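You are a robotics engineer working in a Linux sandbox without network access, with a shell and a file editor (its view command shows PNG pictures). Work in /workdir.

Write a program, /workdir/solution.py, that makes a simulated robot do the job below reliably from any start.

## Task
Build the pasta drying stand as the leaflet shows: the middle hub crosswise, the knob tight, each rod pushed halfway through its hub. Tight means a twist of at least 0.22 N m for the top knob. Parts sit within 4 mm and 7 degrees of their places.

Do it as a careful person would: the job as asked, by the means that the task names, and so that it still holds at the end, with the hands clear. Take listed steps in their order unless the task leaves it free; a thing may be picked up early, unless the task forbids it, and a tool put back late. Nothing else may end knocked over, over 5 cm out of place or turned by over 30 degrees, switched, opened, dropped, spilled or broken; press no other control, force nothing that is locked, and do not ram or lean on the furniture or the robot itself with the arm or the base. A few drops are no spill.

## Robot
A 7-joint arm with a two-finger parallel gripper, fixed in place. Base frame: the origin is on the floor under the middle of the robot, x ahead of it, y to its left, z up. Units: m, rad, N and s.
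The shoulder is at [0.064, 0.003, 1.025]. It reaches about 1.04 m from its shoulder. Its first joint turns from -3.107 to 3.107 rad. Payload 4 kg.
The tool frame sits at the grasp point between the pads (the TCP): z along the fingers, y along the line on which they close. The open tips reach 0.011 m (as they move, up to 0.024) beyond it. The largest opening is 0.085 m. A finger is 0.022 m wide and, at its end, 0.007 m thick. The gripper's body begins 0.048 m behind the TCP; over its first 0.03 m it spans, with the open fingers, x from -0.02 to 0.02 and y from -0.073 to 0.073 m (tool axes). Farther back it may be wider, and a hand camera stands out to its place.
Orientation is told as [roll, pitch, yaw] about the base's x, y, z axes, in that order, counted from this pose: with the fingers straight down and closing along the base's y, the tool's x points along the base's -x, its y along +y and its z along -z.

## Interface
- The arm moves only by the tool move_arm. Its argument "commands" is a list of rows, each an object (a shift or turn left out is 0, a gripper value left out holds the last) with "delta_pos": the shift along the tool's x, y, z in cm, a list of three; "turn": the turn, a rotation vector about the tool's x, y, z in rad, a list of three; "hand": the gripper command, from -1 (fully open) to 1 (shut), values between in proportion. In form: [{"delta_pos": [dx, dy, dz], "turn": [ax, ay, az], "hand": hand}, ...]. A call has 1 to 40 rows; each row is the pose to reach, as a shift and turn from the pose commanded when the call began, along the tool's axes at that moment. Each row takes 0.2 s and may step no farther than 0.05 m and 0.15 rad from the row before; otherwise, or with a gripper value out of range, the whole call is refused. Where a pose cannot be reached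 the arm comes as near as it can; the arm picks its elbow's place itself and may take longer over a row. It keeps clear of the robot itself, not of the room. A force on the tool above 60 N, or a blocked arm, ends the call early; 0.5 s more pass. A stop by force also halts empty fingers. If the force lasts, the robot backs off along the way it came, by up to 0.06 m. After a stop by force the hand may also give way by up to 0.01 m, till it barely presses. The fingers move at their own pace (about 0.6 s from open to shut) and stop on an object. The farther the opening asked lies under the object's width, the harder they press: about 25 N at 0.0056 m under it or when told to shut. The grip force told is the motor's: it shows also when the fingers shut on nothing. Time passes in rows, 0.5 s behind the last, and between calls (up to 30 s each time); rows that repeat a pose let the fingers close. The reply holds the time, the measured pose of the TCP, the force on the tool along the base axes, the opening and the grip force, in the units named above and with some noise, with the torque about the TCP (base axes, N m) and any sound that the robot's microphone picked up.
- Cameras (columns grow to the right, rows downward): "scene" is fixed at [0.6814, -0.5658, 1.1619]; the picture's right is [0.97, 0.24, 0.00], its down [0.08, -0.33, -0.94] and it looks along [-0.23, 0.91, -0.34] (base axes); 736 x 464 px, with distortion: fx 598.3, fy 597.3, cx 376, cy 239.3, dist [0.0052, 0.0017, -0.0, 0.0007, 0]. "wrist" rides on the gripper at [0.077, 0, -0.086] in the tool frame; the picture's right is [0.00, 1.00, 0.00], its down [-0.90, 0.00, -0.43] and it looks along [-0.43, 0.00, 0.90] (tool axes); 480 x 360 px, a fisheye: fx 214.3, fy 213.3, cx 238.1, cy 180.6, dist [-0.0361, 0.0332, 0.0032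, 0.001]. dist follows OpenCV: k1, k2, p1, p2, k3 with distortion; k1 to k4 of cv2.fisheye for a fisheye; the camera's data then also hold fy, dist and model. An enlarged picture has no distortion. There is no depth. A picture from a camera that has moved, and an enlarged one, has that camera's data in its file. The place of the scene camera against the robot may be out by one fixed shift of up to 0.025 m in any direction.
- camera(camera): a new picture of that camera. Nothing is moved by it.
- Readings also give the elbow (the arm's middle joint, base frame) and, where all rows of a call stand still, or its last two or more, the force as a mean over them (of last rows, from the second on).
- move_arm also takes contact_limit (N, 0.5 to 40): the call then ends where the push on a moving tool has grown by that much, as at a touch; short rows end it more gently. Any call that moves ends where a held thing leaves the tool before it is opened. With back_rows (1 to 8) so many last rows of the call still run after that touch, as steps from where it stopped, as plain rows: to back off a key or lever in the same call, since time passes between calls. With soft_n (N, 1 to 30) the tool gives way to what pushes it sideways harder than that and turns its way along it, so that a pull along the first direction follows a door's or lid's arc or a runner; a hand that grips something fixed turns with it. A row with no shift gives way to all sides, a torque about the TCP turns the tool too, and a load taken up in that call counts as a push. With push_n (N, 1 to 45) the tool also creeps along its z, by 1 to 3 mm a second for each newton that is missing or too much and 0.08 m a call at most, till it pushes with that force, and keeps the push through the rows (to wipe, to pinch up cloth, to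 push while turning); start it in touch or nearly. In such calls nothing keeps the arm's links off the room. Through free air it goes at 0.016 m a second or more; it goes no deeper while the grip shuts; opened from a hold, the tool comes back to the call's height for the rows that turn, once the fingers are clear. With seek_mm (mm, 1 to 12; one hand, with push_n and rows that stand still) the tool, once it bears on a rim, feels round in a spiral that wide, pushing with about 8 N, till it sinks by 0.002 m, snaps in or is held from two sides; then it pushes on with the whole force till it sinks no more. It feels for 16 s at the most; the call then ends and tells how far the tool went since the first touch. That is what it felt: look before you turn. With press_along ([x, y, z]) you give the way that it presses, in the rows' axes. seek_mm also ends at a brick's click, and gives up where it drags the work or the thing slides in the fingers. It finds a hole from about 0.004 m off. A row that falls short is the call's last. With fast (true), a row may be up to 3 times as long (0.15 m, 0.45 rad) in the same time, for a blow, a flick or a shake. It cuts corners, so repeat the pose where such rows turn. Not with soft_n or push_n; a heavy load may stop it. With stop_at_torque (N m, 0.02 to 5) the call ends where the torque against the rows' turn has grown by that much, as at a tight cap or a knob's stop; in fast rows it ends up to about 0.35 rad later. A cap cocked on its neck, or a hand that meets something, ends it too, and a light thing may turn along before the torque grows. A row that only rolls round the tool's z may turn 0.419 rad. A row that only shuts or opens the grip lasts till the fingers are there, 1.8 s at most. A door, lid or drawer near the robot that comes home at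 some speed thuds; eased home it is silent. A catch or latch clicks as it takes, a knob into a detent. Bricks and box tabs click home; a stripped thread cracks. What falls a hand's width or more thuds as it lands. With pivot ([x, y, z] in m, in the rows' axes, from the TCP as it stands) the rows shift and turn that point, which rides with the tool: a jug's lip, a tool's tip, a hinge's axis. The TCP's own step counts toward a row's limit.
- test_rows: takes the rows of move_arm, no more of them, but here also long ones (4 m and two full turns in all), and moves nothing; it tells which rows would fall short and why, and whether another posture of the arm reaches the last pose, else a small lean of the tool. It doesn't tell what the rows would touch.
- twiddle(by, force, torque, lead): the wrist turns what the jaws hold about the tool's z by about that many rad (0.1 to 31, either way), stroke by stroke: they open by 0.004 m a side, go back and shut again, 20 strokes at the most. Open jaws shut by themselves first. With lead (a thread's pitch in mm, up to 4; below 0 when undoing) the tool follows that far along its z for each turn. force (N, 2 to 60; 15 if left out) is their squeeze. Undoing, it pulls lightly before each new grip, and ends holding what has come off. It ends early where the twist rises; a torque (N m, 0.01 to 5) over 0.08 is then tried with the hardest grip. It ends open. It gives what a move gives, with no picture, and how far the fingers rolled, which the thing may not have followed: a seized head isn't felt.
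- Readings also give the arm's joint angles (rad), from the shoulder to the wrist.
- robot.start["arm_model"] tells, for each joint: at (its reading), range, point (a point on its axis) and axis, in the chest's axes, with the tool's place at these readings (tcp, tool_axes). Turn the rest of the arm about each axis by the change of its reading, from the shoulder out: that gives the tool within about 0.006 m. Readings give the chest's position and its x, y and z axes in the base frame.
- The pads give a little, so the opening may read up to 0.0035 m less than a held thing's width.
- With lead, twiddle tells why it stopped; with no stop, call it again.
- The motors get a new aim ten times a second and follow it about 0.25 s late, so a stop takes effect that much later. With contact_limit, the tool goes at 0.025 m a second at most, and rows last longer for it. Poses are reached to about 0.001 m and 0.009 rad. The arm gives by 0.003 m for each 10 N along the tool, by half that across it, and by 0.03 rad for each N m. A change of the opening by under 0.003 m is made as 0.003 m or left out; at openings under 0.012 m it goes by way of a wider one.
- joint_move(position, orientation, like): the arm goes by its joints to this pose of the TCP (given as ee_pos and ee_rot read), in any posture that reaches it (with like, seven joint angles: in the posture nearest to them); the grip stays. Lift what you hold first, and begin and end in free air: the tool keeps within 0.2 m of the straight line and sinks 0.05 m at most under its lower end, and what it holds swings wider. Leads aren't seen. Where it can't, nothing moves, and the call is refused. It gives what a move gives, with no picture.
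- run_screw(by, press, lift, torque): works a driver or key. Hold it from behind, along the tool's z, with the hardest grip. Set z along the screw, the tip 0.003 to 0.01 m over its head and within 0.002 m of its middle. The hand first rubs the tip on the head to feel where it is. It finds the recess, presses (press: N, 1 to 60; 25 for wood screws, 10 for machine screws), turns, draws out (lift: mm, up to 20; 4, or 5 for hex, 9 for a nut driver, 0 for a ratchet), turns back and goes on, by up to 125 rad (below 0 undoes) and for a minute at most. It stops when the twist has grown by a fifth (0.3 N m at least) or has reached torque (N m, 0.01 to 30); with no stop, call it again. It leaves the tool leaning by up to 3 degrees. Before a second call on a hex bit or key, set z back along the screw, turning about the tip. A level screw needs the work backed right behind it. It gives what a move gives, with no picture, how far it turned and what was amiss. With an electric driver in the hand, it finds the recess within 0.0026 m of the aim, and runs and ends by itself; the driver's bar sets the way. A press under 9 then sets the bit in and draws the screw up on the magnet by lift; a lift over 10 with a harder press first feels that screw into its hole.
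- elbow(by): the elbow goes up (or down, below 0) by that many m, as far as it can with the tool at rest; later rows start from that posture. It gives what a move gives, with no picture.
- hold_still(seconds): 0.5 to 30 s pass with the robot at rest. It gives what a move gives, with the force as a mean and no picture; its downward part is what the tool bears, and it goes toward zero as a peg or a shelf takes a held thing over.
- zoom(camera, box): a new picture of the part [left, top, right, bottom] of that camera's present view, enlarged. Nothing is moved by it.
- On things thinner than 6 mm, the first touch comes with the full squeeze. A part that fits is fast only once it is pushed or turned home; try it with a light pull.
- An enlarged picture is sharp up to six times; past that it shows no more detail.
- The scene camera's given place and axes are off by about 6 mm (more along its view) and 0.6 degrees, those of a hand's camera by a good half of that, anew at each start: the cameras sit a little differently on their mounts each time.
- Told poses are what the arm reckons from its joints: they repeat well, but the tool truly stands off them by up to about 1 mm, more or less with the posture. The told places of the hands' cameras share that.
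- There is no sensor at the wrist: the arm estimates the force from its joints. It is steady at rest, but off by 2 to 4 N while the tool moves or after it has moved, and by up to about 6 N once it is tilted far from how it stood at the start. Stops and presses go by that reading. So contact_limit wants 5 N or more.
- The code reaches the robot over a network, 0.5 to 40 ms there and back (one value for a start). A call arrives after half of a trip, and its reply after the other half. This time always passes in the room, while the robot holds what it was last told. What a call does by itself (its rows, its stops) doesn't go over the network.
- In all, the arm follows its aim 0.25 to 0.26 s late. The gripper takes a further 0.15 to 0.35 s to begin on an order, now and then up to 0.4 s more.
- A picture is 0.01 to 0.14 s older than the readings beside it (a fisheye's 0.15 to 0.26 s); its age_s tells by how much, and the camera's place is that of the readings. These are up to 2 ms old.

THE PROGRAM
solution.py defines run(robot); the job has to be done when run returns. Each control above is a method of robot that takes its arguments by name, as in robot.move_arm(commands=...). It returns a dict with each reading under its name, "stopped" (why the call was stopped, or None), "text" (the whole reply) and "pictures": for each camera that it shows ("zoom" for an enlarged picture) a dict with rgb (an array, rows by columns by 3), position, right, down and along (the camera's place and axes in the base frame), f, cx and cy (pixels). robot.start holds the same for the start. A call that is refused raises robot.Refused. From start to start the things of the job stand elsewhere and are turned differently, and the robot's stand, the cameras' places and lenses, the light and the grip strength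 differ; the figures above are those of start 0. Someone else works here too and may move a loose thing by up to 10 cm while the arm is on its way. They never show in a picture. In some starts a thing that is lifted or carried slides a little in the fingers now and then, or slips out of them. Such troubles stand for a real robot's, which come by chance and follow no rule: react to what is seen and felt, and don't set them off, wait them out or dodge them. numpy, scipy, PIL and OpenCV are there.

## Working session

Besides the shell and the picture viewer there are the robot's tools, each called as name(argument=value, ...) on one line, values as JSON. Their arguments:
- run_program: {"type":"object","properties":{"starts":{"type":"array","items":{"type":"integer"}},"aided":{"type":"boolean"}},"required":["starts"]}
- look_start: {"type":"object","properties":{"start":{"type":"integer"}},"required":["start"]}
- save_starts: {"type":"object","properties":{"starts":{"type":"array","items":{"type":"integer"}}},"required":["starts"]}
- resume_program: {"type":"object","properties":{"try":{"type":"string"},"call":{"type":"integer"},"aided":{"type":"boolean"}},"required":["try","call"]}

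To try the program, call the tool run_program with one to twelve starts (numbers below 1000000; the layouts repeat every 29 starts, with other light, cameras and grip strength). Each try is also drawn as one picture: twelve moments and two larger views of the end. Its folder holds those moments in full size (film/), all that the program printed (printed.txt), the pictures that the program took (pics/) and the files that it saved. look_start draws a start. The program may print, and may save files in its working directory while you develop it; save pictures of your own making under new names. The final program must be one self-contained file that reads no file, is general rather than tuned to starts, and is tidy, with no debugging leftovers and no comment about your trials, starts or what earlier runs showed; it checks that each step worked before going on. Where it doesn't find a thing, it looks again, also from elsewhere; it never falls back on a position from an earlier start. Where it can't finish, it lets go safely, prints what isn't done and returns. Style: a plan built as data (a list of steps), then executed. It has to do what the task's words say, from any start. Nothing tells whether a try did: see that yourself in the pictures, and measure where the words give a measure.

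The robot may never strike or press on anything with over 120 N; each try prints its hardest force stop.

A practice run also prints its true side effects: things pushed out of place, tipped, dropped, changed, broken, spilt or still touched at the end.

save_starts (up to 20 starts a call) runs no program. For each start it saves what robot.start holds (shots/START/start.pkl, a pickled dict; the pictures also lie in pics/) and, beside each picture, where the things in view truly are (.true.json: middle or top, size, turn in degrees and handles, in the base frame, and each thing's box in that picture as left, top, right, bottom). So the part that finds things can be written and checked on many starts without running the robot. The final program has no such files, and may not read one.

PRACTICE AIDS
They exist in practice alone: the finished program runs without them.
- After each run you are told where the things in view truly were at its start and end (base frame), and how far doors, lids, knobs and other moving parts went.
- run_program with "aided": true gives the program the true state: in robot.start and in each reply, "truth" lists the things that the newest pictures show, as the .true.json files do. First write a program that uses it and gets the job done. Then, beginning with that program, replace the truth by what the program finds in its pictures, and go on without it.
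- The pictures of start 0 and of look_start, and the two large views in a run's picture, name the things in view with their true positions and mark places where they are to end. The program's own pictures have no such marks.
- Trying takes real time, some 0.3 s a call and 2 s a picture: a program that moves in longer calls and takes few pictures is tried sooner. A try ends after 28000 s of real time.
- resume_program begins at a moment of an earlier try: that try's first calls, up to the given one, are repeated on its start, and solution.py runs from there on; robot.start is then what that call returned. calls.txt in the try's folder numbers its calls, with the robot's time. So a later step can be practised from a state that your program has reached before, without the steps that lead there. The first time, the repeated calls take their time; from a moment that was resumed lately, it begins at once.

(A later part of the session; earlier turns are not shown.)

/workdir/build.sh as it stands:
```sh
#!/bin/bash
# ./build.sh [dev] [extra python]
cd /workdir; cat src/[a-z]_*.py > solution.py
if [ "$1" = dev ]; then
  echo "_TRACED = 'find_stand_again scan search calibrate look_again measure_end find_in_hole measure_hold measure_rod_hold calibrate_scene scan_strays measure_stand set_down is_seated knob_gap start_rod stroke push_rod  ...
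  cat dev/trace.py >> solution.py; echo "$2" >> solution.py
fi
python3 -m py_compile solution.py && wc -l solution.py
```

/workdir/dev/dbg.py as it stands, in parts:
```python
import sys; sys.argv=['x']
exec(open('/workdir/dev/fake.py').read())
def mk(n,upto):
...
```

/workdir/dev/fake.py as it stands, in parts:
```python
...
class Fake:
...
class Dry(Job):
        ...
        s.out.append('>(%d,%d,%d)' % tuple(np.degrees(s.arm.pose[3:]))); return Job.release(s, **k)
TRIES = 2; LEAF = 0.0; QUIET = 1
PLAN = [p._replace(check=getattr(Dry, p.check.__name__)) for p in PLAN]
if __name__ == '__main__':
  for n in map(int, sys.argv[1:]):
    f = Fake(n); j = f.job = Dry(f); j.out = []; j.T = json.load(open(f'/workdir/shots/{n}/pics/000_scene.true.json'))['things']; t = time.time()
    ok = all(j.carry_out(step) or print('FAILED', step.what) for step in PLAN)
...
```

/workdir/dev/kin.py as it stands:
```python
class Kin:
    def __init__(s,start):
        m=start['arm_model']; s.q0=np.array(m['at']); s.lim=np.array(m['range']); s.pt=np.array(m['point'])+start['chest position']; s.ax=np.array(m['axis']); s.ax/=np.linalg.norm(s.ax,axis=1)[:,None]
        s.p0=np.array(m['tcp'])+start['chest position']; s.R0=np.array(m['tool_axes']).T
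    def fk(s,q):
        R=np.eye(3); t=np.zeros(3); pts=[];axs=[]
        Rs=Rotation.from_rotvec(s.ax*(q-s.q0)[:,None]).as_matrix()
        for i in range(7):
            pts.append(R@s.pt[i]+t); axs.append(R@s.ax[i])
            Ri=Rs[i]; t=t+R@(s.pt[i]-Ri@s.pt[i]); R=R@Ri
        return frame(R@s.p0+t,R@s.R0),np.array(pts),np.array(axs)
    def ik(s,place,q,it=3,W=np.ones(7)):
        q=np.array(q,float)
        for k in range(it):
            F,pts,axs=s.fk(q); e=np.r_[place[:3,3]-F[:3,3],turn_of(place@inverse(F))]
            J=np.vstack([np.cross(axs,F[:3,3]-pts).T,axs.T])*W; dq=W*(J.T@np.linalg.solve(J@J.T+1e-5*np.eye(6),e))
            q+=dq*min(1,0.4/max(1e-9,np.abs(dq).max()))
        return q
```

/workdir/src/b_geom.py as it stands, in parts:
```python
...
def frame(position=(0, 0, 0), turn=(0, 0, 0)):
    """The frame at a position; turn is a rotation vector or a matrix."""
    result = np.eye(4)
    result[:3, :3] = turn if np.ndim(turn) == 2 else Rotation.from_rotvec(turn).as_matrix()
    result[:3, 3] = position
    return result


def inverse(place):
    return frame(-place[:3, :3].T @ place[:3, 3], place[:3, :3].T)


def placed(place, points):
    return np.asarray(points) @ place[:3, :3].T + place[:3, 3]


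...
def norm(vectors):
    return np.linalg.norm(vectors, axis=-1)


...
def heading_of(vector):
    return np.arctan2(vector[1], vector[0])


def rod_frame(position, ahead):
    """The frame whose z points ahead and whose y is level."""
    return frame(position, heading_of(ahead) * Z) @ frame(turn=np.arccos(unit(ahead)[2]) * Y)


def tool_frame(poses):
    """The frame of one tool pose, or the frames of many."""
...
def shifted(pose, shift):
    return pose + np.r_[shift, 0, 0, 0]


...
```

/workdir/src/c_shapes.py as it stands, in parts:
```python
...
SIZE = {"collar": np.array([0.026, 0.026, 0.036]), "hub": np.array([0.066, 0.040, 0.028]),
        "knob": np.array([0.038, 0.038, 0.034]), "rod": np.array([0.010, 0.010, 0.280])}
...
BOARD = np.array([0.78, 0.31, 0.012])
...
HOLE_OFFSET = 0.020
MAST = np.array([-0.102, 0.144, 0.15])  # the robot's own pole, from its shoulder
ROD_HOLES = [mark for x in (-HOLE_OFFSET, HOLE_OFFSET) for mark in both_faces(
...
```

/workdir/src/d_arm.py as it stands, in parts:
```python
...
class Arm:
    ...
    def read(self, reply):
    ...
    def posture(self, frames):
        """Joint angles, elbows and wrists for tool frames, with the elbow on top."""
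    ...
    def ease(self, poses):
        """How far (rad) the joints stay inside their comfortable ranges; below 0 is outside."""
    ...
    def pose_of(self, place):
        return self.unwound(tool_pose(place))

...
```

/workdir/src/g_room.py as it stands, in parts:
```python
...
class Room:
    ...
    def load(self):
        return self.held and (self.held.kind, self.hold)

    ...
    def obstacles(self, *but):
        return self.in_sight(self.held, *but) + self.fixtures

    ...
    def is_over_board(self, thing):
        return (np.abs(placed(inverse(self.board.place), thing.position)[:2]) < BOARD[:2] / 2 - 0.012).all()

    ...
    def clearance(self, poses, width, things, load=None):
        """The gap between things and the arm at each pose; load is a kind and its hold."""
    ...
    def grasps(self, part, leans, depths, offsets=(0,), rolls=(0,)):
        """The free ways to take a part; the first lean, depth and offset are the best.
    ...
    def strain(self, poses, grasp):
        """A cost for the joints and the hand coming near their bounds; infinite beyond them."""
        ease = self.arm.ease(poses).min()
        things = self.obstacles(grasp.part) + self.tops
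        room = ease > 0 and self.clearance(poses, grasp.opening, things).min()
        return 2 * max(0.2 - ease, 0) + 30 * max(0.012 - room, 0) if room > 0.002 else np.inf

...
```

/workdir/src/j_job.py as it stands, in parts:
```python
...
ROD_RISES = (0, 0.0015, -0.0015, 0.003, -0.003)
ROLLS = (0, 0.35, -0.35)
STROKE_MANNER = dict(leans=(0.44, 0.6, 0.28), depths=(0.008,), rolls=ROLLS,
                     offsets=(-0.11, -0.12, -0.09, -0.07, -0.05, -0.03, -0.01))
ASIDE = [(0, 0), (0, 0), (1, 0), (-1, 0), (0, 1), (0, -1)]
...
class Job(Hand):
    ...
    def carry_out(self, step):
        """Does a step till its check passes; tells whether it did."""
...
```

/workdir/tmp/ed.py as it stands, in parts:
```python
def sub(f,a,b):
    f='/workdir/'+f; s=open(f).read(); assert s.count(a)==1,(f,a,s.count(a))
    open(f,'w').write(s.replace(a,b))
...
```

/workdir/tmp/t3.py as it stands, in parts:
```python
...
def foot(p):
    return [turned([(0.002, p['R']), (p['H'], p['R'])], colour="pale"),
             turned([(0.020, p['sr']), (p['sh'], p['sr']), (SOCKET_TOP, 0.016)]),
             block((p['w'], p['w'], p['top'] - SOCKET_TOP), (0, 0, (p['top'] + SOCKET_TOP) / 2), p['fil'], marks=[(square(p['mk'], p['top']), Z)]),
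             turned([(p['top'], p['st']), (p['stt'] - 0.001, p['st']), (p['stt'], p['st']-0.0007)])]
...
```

```bash
cd /workdir && cat > tmp/f27.py <<'EOF'
import sys
sys.argv=['x']
src=open('/workdir/dev/fake.py').read().replace("if __name__ == '__main__':","if False:")
exec(src)
n=27
f = Fake(n); j = f.job = Dry(f); j.out = []; j.T = json.load(open(f'/workdir/shots/{n}/pics/000_scene.true.json'))['things']
for step in PLAN[:8]:
    assert j.carry_out(step)
room,arm=j.room,j.arm
print('foot',room.foot.position, np.degrees(heading_of(room.foot.place[:3,0])), 'shoulder',arm.shoulder)
rod=[r for r in room.loose if r.kind=='rod'][0]
gs=list(room.grasps(rod, leans=(0.44,0.6,0.28,0.1,0), depths=(0.012,), offsets=(0.02,)))
for g in gs:
  print('grasp', np.degrees(g.pose[3:]).round())
  for level,side in [(1,1),(1,-1),(3,1),(3,-1),(5,1),(5,-1)]:
    hole, hub = j.hole(level, side), room.stack[level]
    out=[]
    for sign, roll in itertools.product((1, -1), ROLLS):
        ahead = sign * hub.place[:3, 1]
        place = rod_frame(hole - SIZE["rod"][2] / 2 * ahead, ahead) @ frame(turn=roll * Z)
        pose = arm.pose_of(place @ inverse(g.hold))
        poses = [shifted(pose, depth * ahead + rise * Z) for depth, rise in ((-0.046, 0.075), (-0.036, 0), (0.018, 0))]
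        out.append('%d/%.2f e%.2f c%.3f s%.1f'%(np.degrees(pose[3]),roll,arm.ease(poses).min(), room.clearance(poses, g.width, room.obstacles(g.part, hub),("rod", g.hold)).min(), room.strain(poses,g)))
    print('  ',level,side,' | '.join(out))
EOF
python3 tmp/f27.py 2>&1 | head -60
```

```text
foot [0.29 0.34 0.75] 130.0 shoulder [ 0.06 -0.    1.02]
grasp [45.  0. 16.]
   1 1 220/0.00 e-0.44 c0.004 sinf | 220/0.35 e-0.31 c0.004 sinf | 220/-0.35 e-0.64 c0.004 sinf | 40/0.00 e-0.05 c0.008 sinf | 40/0.35 e-0.21 c0.008 sinf | 40/-0.35 e-0.00 c-0.001 sinf
   1 -1 220/0.00 e-0.50 c0.007 sinf | 219/0.35 e-0.34 c0.007 sinf | 220/-0.35 e-0.58 c0.007 sinf | 40/0.00 e-0.11 c0.008 sinf | 40/0.35 e-0.21 c0.008 sinf | 40/-0.35 e0.05 c0.008 s0.4
   3 1 -50/0.00 e0.10 c0.008 s0.2 | -50/0.35 e-0.32 c0.008 sinf | -50/-0.35 e0.04 c0.008 s0.3 | 129/0.00 e0.43 c0.008 s0.0 | 129/0.35 e0.29 c0.008 s0.0 | 129/-0.35 e-0.03 c0.008 sinf
   3 -1 -50/0.00 e0.16 c0.008 s0.1 | -50/0.35 e-0.24 c0.008 sinf | -50/-0.35 e-0.06 c0.008 sinf | 129/0.00 e0.47 c0.008 s0.0 | 129/0.35 e0.23 c0.008 s0.0 | 129/-0.35 e0.04 c0.008 s0.3
   5 1 220/0.00 e-0.42 c0.008 sinf | 219/0.35 e-0.44 c0.008 sinf | 220/-0.35 e-0.63 c0.008 sinf | 40/0.00 e0.25 c0.008 s0.0 | 40/0.35 e0.12 c0.008 s0.2 | 40/-0.35 e-0.00 c-0.003 sinf
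   5 -1 220/0.00 e-0.49 c0.008 sinf | 220/0.35 e-0.51 c0.008 sinf | 220/-0.35 e-0.62 c0.008 sinf | 40/0.00 e0.21 c0.008 s0.0 | 40/0.35 e0.12 c0.008 s0.2 | 40/-0.35 e0.08 c0.008 s0.2
grasp [45.  0.  6.]
   1 1 220/0.00 e-0.43 c-0.009 sinf | 220/0.35 e-0.23 c0.004 sinf | 220/-0.35 e-0.58 c-0.008 sinf | 40/0.00 e0.09 c-0.009 sinf | 40/0.35 e-0.04 c-0.008 sinf | 40/-0.35 e0.15 c0.006 s0.3
   1 -1 220/0.00 e-0.49 c-0.009 sinf | 220/0.35 e-0.28 c-0.008 sinf | 220/-0.35 e-0.52 c0.006 sinf | 40/0.00 e0.04 c-0.009 sinf | 40/0.35 e-0.05 c0.006 sinf | 40/-0.35 e0.18 c-0.008 sinf
   3 1 -50/0.00 e0.22 c-0.004 sinf | -50/0.35 e-0.22 c0.008 sinf | -50/-0.35 e0.18 c-0.004 sinf | 129/0.00 e0.56 c-0.004 sinf | 129/0.35 e0.32 c-0.004 sinf | 129/-0.35 e0.23 c0.008 s0.0
   3 -1 -50/0.00 e0.27 c-0.004 sinf | -50/0.35 e-0.13 c-0.004 sinf | -50/-0.35 e0.09 c0.008 s0.2 | 129/0.00 e0.69 c-0.004 sinf | 129/0.35 e0.26 c0.008 s0.0 | 129/-0.35 e0.33 c-0.004 sinf
   5 1 219/0.00 e-0.42 c0.008 sinf | 220/0.35 e-0.39 c0.008 sinf | 220/-0.35 e-0.63 c0.008 sinf | 39/0.00 e0.37 c0.008 s0.0 | 40/0.35 e0.24 c0.008 s0.0 | 39/-0.35 e0.15 c0.008 s0.1
   5 -1 220/0.00 e-0.49 c0.008 sinf | 219/0.35 e-0.41 c0.008 sinf | 220/-0.35 e-0.63 c0.008 sinf | 40/0.00 e0.33 c0.008 s0.0 | 39/0.35 e0.24 c0.008 s0.0 | 39/-0.35 e0.24 c0.008 s0.0
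grasp [45.  0.  0.]
   1 1 219/0.00 e-0.41 c-0.015 sinf | 220/0.35 e-0.19 c0.002 sinf | 220/-0.35 e-0.56 c-0.013 sinf | 40/0.00 e0.17 c-0.015 sinf | 40/0.35 e0.04 c-0.013 sinf | 40/-0.35 e0.22 c0.002 s0.3
   1 -1 220/0.00 e-0.48 c-0.015 sinf | 220/0.35 e-0.23 c-0.013 sinf | 220/-0.35 e-0.49 c0.002 sinf | 40/0.00 e0.12 c-0.015 sinf | 40/0.35 e0.04 c0.002 s0.6 | 40/-0.35 e0.25 c-0.013 sinf
   3 1 -50/0.00 e0.29 c-0.013 sinf | -50/0.35 e-0.13 c0.008 sinf | -50/-0.35 e0.26 c-0.015 sinf | 129/0.00 e0.57 c-0.013 sinf | 129/0.35 e0.34 c-0.015 sinf | 129/-0.35 e0.23 c0.008 s0.0
   3 -1 -50/0.00 e0.34 c-0.013 sinf | -50/0.35 e-0.03 c-0.015 sinf | -50/-0.35 e0.17 c0.008 s0.1 | 129/0.00 e0.69 c-0.013 sinf | 129/0.35 e0.28 c0.008 s0.0 | 129/-0.35 e0.33 c-0.015 sinf
   5 1 220/0.00 e-0.41 c0.008 sinf | 219/0.35 e-0.32 c0.008 sinf | 220/-0.35 e-0.60 c0.008 sinf | 39/0.00 e0.44 c0.008 s0.0 | 39/0.35 e0.31 c0.008 s0.0 | 40/-0.35 e0.22 c0.008 s0.0
   5 -1 220/0.00 e-0.48 c0.008 sinf | 220/0.35 e-0.36 c0.008 sinf | 220/-0.35 e-0.62 c0.008 sinf | 40/0.00 e0.40 c0.008 s0.0 | 40/0.35 e0.31 c0.008 s0.0 | 39/-0.35 e0.31 c0.008 s0.0
```

```bash
cd /workdir && cat >> tmp/f27.py <<'EOF'
np.set_printoptions(precision=2,suppress=True,linewidth=200)
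print(np.array(f.start['arm_model']['range']))
g=gs[0]
for side in (1,-1):
  hole, hub = j.hole(1, side), room.stack[1]
  for roll in (0,-0.17,-0.35):
    ahead = -hub.place[:3, 1]
    place = rod_frame(hole - SIZE["rod"][2] / 2 * ahead, ahead) @ frame(turn=roll * Z)
    pose = arm.pose_of(place @ inverse(g.hold))
    poses = np.array([shifted(pose, depth * ahead + rise * Z) for depth, rise in ((-0.046, 0.075), (-0.036, 0), (0.018, 0))])
    J,e,w=arm.posture(tool_frame(poses))
    print(side,roll,np.degrees(pose[3]), 'mast',heading_of(MAST)-0.45); print(np.c_[J, norm((w-arm.shoulder)[:,:2]), w[:,2]-arm.shoulder[2], arm.ease(poses)])
EOF
python3 tmp/f27.py 2>&1 | tail -36; cat tmp/probe1.py; ls runs | tail -8; cat runs/024_start143/printed.txt | tail -30
```

```text
   1 -1 220/0.00 e-0.48 c-0.015 sinf | 220/0.35 e-0.23 c-0.013 sinf | 220/-0.35 e-0.49 c0.002 sinf | 40/0.00 e0.12 c-0.015 sinf | 40/0.35 e0.04 c0.002 s0.6 | 40/-0.35 e0.25 c-0.013 sinf
   3 1 -50/0.00 e0.29 c-0.013 sinf | -50/0.35 e-0.13 c0.008 sinf | -50/-0.35 e0.26 c-0.015 sinf | 129/0.00 e0.57 c-0.013 sinf | 129/0.35 e0.34 c-0.015 sinf | 129/-0.35 e0.23 c0.008 s0.0
   3 -1 -50/0.00 e0.34 c-0.013 sinf | -50/0.35 e-0.03 c-0.015 sinf | -50/-0.35 e0.17 c0.008 s0.1 | 129/0.00 e0.69 c-0.013 sinf | 129/0.35 e0.28 c0.008 s0.0 | 129/-0.35 e0.33 c-0.015 sinf
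   5 1 220/0.00 e-0.41 c0.008 sinf | 219/0.35 e-0.32 c0.008 sinf | 220/-0.35 e-0.60 c0.008 sinf | 39/0.00 e0.44 c0.008 s0.0 | 39/0.35 e0.31 c0.008 s0.0 | 40/-0.35 e0.22 c0.008 s0.0
   5 -1 220/0.00 e-0.48 c0.008 sinf | 220/0.35 e-0.36 c0.008 sinf | 220/-0.35 e-0.62 c0.008 sinf | 40/0.00 e0.40 c0.008 s0.0 | 40/0.35 e0.31 c0.008 s0.0 | 39/-0.35 e0.31 c0.008 s0.0
[[-3.05  3.05]
 [-2.2   2.2 ]
 [-3.05  3.05]
 [ 0.03  2.53]
 [-3.05  3.05]
 [-2.04  2.04]
 [-3.05  3.05]]
1 0 40.00000000000006 mast 1.7370932641909678
[[ 1.46 -0.15 -0.    2.35  0.28  0.76 -0.94  0.19  0.23  0.1 ]
 [ 1.42  0.07  0.    2.5   0.48  0.41 -1.15  0.2   0.16 -0.05]
 [ 1.27  0.15  0.    2.39  0.4   0.39 -0.93  0.24  0.16  0.06]]
1 -0.17 40.00000000000003 mast 1.7370932641909678
[[ 1.62 -0.04 -0.    2.27  0.41  0.91 -1.16  0.23  0.23  0.12]
 [ 1.59  0.16  0.    2.41  0.59  0.61 -1.36  0.24  0.15  0.04]
 [ 1.43  0.23  0.    2.31  0.58  0.59 -1.2   0.27  0.15  0.14]]
1 -0.35 40.00000000000002 mast 1.7370932641909678
[[ 1.74  0.09  0.    2.2   0.48  1.07 -1.27  0.28  0.21 -0.  ]
 [ 1.71  0.28  0.    2.31  0.61  0.8  -1.44  0.28  0.14  0.03]
 [ 1.56  0.33  0.    2.22  0.64  0.78 -1.32  0.31  0.14  0.18]]
-1 0 40.00000000000004 mast 1.7370932641909678
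[[ 1.28 -0.22 -0.    2.4   0.23  0.74 -0.73  0.17  0.23  0.05]
 [ 1.25  0.01  0.    2.56  0.42  0.36 -0.93  0.18  0.16 -0.11]
 [ 1.12  0.12  0.    2.44  0.34  0.35 -0.73  0.22  0.16  0.01]]
-1 -0.17 40.00000000000004 mast 1.7370932641909678
[[ 1.5  -0.12 -0.    2.34  0.42  0.88 -1.04  0.2   0.23  0.11]
 [ 1.47  0.1   0.    2.49  0.63  0.56 -1.28  0.21  0.15 -0.04]
 [ 1.32  0.18  0.    2.38  0.62  0.53 -1.12  0.25  0.15  0.07]]
-1 -0.35 40.00000000000002 mast 1.7370932641909678
[[ 1.66  0.01  0.    2.28  0.51  1.03 -1.21  0.24  0.21  0.08]
 [ 1.62  0.22  0.    2.4   0.67  0.74 -1.42  0.25  0.14  0.05]
 [ 1.47  0.28  0.    2.3   0.7   0.72 -1.3   0.28  0.14  0.15]]
def _probe(self):
    room, arm = self.room, self.arm
    self.scene.close_up(room.foot.corners, 0.05)
    self.overlook(arm.azimuth(room.foot.position))
    self.scene.close_up(room.foot.corners, 0.05)
    room.stack = [Thing(k, room.foot.place @ frame(seat_height(i) * Z, (i // 2) * QUARTER * Z)) for i, k in enumerate(STACK)]
    for _, level, side in HOLES[::2]:
        ways = partial(self.entries, level, side)
        self.fetch("rod", ways)
        way = self.best_way(ways)
        for pose in way.poses[:2]:
            self.go(pose); self.measure_hold()
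            self.scene.close_up(room.held.corners, 0.03)
            _S['views'][-1]['rod'] = room.held.place.copy(); _S['views'][-1]['foot'] = room.foot.place.copy()
PLAN[1:-1] = [Step("probe", _probe, lambda self: True, ())]
024_start100
024_start11
024_start118
024_start12
024_start122
024_start126
024_start143
024_start20
The stand is built.
```

```bash
cd /workdir && python3 - <<'EOF'
exec(open('/workdir/tmp/ed.py').read())
sub('src/j_job.py','ROLLS = (0, 0.35, -0.35)','ROLLS = (0, 0.18, -0.18, 0.35, -0.35)')
sub('src/g_room.py','''        return (np.abs(placed(inverse(self.board.place), thing.position)[:2]) < BOARD[:2] / 2 - 0.012).all()''',
'''        return (np.abs(placed(inverse(self.board.place), thing.position)[:2]) < BOARD[:2] / 2).all()''')
EOF
cat tmp/ed.py; cat dev/trace.py; python3 dev/fake.py 27 13 | cut -c1-200
```

```text
def sub(f,a,b):
    f='/workdir/'+f; s=open(f).read(); assert s.count(a)==1,(f,a,s.count(a))
    open(f,'w').write(s.replace(a,b))
def between(f,a,b,new):
    f='/workdir/'+f; s=open(f).read(); i=s.index(a); j=s.index(b,i+1) if b else len(s)
    open(f,'w').write(s[:i]+new+s[j:])


# ---- dev tracing
import pickle as _pickle, time as _time, traceback as _tb, sys as _sys
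np.set_printoptions(precision=1, suppress=True, linewidth=200)
_L = open('log.txt', 'w'); _Q = open('q.txt', 'w'); _S = dict(t=0, n=0, depth=0, truth=None, job=None, views=[], t0=_time.time(), quiet=0)
_NAMES = {'marble foot': 'foot', 'collar': 'collar', 'hub': 'hub', 'top knob': 'knob', 'drying rod': 'rod'}
def _log(*a): print('%6.1f #%d %s' % (_S['t'], _S['n'], ' ' * _S['depth']), *a, file=_L, flush=True)
def _err(thing):
    T = [t for t in _S['truth'] or [] if _NAMES.get(t['name']) == thing.kind]
    if not T: return ''
    c = lambda t: np.array(t['centre']) - (0.138 * Z if thing.kind == 'foot' else 0)
    t = min(T, key=lambda t: norm(c(t) - thing.position))
    extra = ''
    if thing.kind == 'rod' and 'foot_top_z' in t:
        lo, hi = t['foot_top_z']; ends = sorted(thing.position[2] + s * 0.14 * thing.axis[2] for s in (-1, 1))
        extra = ' ends %s' % (np.array([ends[0] - lo - 0.005, ends[1] - hi + 0.005]) * 1000)
    return 'err %s tilt %s' % ((thing.position - c(t)) * 1000, t['tilt']) + extra
class _Robot:
    def __init__(s, r): s.r, s.start, s.Refused = r, r.start, r.Refused
    def __getattr__(s, name):
        def call(**kw):
            _S['n'] += 1; r = getattr(s.r, name)(**kw); _S['t'] = r.get('t', _S['t'])
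            if r.get('truth'): _S['truth'] = r['truth']
            if r.get('stopped') or r.get('heard') or name == 'twiddle':
                _log('!!', name, (r.get('stopped') or '').replace('the force on the tool changed by as much as was asked', 'CONTACT').split(';')[0], r.get('heard'), r.get('ee_pos'), r.get('grip_width'), r.get('fingers rolled', ''), r.get('joint angles') if name == 'twiddle' else '')
            if name in ('move_arm', 'joint_move', 'elbow', 'twiddle'):
                print(_S['n'], name, len(kw.get('commands', ())), r.get('ee_pos'), r.get('joint angles'), r.get('contact_force'), r.get('grip_width'), [l for l in r['text'].split('\n') if 'out of reach' in l], file=_Q, flush=True)
            if name in ('camera', 'zoom'): _S['pic'] = list(r['pictures'].values())[0]
            return r
        return call
def _wrap(cls, name, show=lambda a: ''):
    f = getattr(cls, name)
    def g(self, *a, **k):
        _log(name, show(a)); _S['depth'] += 1
        try: return f(self, *a, **k)
        except Trouble as e:
            if not getattr(e, 'seen', 0): _log('TROUBLE', e); e.seen = 1
            raise
        finally: _S['depth'] -= 1
    setattr(cls, name, g)
_P = lambda p: '%s %s' % (np.round(p[:3] * 1000).astype(int), np.round(np.degrees(p[3:])).astype(int))
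_wrap(Scout, 'go', lambda a: _P(a[0]))
_wrap(Job, 'carry_out', lambda a: '===== %s (real %d)' % (a[0].what, _time.time() - _S['t0']))
_wrap(Hand, 'close_on', lambda a: '%s %s w %.3f cost %.2f' % (a[0].part.kind, _P(a[0].pose), a[0].width, a[0].cost))
for _n in _TRACED: _wrap(next(c for c in (Scout, Hand, Job) if _n in c.__dict__), _n)
def _keep(f):
    def g(self, *a):
        v = f(self, *a); p = dict(_S['pic']); p['png'] = cv2.imencode('.jpg', p.pop('rgb'), [1, 96])[1].tobytes(); v.number = len(_S['views'])
        _S['views'].append(dict(name=self.name, pic=p, place=v.tool.copy(), mount=v.mount.copy(), width=v.width, truth=_S['truth'], n=_S['n'], fits=[]))
        return v
    return g
Camera.wide, Camera.close_up = _keep(Camera.wide), _keep(Camera.close_up)
def _note(what, thing, first, view, score, others):
    view = np.atleast_1d(view)[-1]
    _log('%s v%d %s %.2f' % (what, view.number, thing.kind, score), thing.position * 1000, 'moved', (thing.position - first[:3, 3]) * 1000,
         np.degrees(turn_of(thing.place @ inverse(first))), _err(thing))
    _S['views'][view.number]['fits'].append(dict(kind=thing.kind, place=thing.place.copy(), first=first, score=score, mount=view.mount.copy(), others=[(o.kind, o.place.copy()) for o in others]))
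_fit, _best_fit, _identify = fit, best_fit, identify
def fit(thing, views, spread, others=(), *a, **k):
    first = thing.place.copy(); score = _fit(thing, views, spread, others, *a, **k)
    _S.setdefault('fits', []).append((thing.position.copy(), score))
    if not _S['quiet']: _note('fit', thing, first, views, score, others)
    return score
def best_fit(guesses, view, spread, others=(), **k):
    first = guesses[len(guesses) // 2].place.copy() if guesses else None
    _S['quiet'] += 1; thing, score = _best_fit(guesses, view, spread, others, **k); _S['quiet'] -= 1
    if thing and not _S['quiet']: _note('best/%d' % len(guesses), thing, first, view, score, others)
    return thing, score
def identify(view, kinds, position, heights, others):
    _S['quiet'] += 1; thing, score = _identify(view, kinds, position, heights, others); _S['quiet'] -= 1
    if thing: _note('identify', thing, frame(position), view, score, others)
    return thing, score
_mh = Hand.measure_hold
def _mh2(self, *a):
    self.room.in_sight(); first = self.arm.place @ self.room.hold; _S['quiet'] += 1; _S['fits'] = []
    try: v = _mh(self, *a)
    finally: _S['quiet'] -= 1
    t = Thing(self.room.held.kind, self.arm.place @ self.room.hold)
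    _note('hold', t, first, v, min(_S['fits'], key=lambda f: norm(f[0] - t.position))[1], self.room.in_sight(self.room.held))
    return v
Hand.measure_hold = _mh2
_run = run
def run(robot):
    try: _run(_Robot(robot))
    except Exception: _log(_tb.format_exc()); print(_tb.format_exc()[-600:])
    finally: _pickle.dump(_S['views'], open('views.pkl', 'wb')); _log('real', _time.time() - _S['t0'])
push the second rod of the lowest hub halfway through: the rod cannot be gripped
push the second rod of the lowest hub halfway through: the rod cannot be gripped
FAILED push the second rod of the lowest hub halfway through
27 False 1032 28s q3 0.92 lim 0.06 short 0 el 9 0.4:0/88 0.4:2/53 0.6:4/79 0.4:4/92 0.4:8/109 0.4:0/37 -0.4:0/49 0.1:0/81 0.4:0/44 0.4:5/43 -0.7:1/53 
13 True 1596 18s q3 0.56 lim 0.16 short 0 el 11 0.4:2/89 -0.4:4/72 0.4:5/92 0.4:8/90 -0.1:0/85 0.4:5/28 0.3:1/85 
```

```bash
cd /workdir && python3 - <<'EOF'
exec(open('/workdir/tmp/ed.py').read())
sub('src/j_job.py','''STROKE_MANNER = dict(leans=(0.44, 0.6, 0.28), depths=(0.008,), rolls=ROLLS,
                     offsets=(-0.11, -0.12, -0.09, -0.07, -0.05, -0.03, -0.01))''',
'''STROKE_MANNER = dict(leans=(0.44, 0.6, 0.28, 0.1), depths=(0.008,), rolls=ROLLS,
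                     offsets=(-0.11, -0.12, -0.09, -0.07, -0.05, -0.03, -0.01, 0.01))''')
EOF
sed -i 's/QUIET = 1/QUIET = int(__import__("os").environ.get("Q",1))/' dev/fake.py
Q=0 python3 dev/fake.py 27  | cut -c1-1200
```

```text
27 True 1738 35s q3 0.91 lim 0.06 short 0 el 15 0.4:0/88 0.4:2/53 0.6:4/79 0.4:4/92 0.4:8/109 0.4:0/37 -0.4:0/49 0.1:0/81 0.4:0/44 0.4:5/43 -0.8:1/36 0.5:1/29 -0.4:4/91 0.4:5/42 -0.4:4/36 0.4:0/28 0.4:1/50 0.5:1/61 -0.8:34/75 c[72,20,w26,d12]>(40,0,20) h[84,20,w40,d16]>(130,0,20) c[125,20,w26,d12]>(129,0,20) h[140,20,w40,d16]>(39,0,20) c[187,20,w26,d12]>(130,0,20) h[76,20,w66,d12]>(40,0,20) k[30,0,w38,d10]>(27,0,0) r[45,16,w10,d20]>(40,-10,16) r[40,7,w10,d91]>(40,-10,5) r[40,7,w10,d121]>(40,0,5) r[45,16,w10,d21]>(40,-20,16) r[40,7,w10,d71]>(40,-20,5) r[40,7,w10,d121]>(40,-10,5) r[44,16,w10,d20]>(129,0,16) r[129,27,w10,d114]>(129,0,25) r[45,25,w10,d19]>(129,0,25) r[129,27,w10,d114]>(129,0,25) r[45,16,w10,d20]>(40,0,16) r[40,7,w10,d111]>(40,0,5) r[45,25,w10,d18]>(39,0,25) r[40,7,w10,d111]>(40,0,5)
```

```bash
cd /workdir && ./build.sh dev && cp -r src tmp/src_run25 && (nohup python3 dev/fake.py $(seq 0 28) > tmp/fake_all.txt 2>&1 &)
```

```text
2003 solution.py
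```

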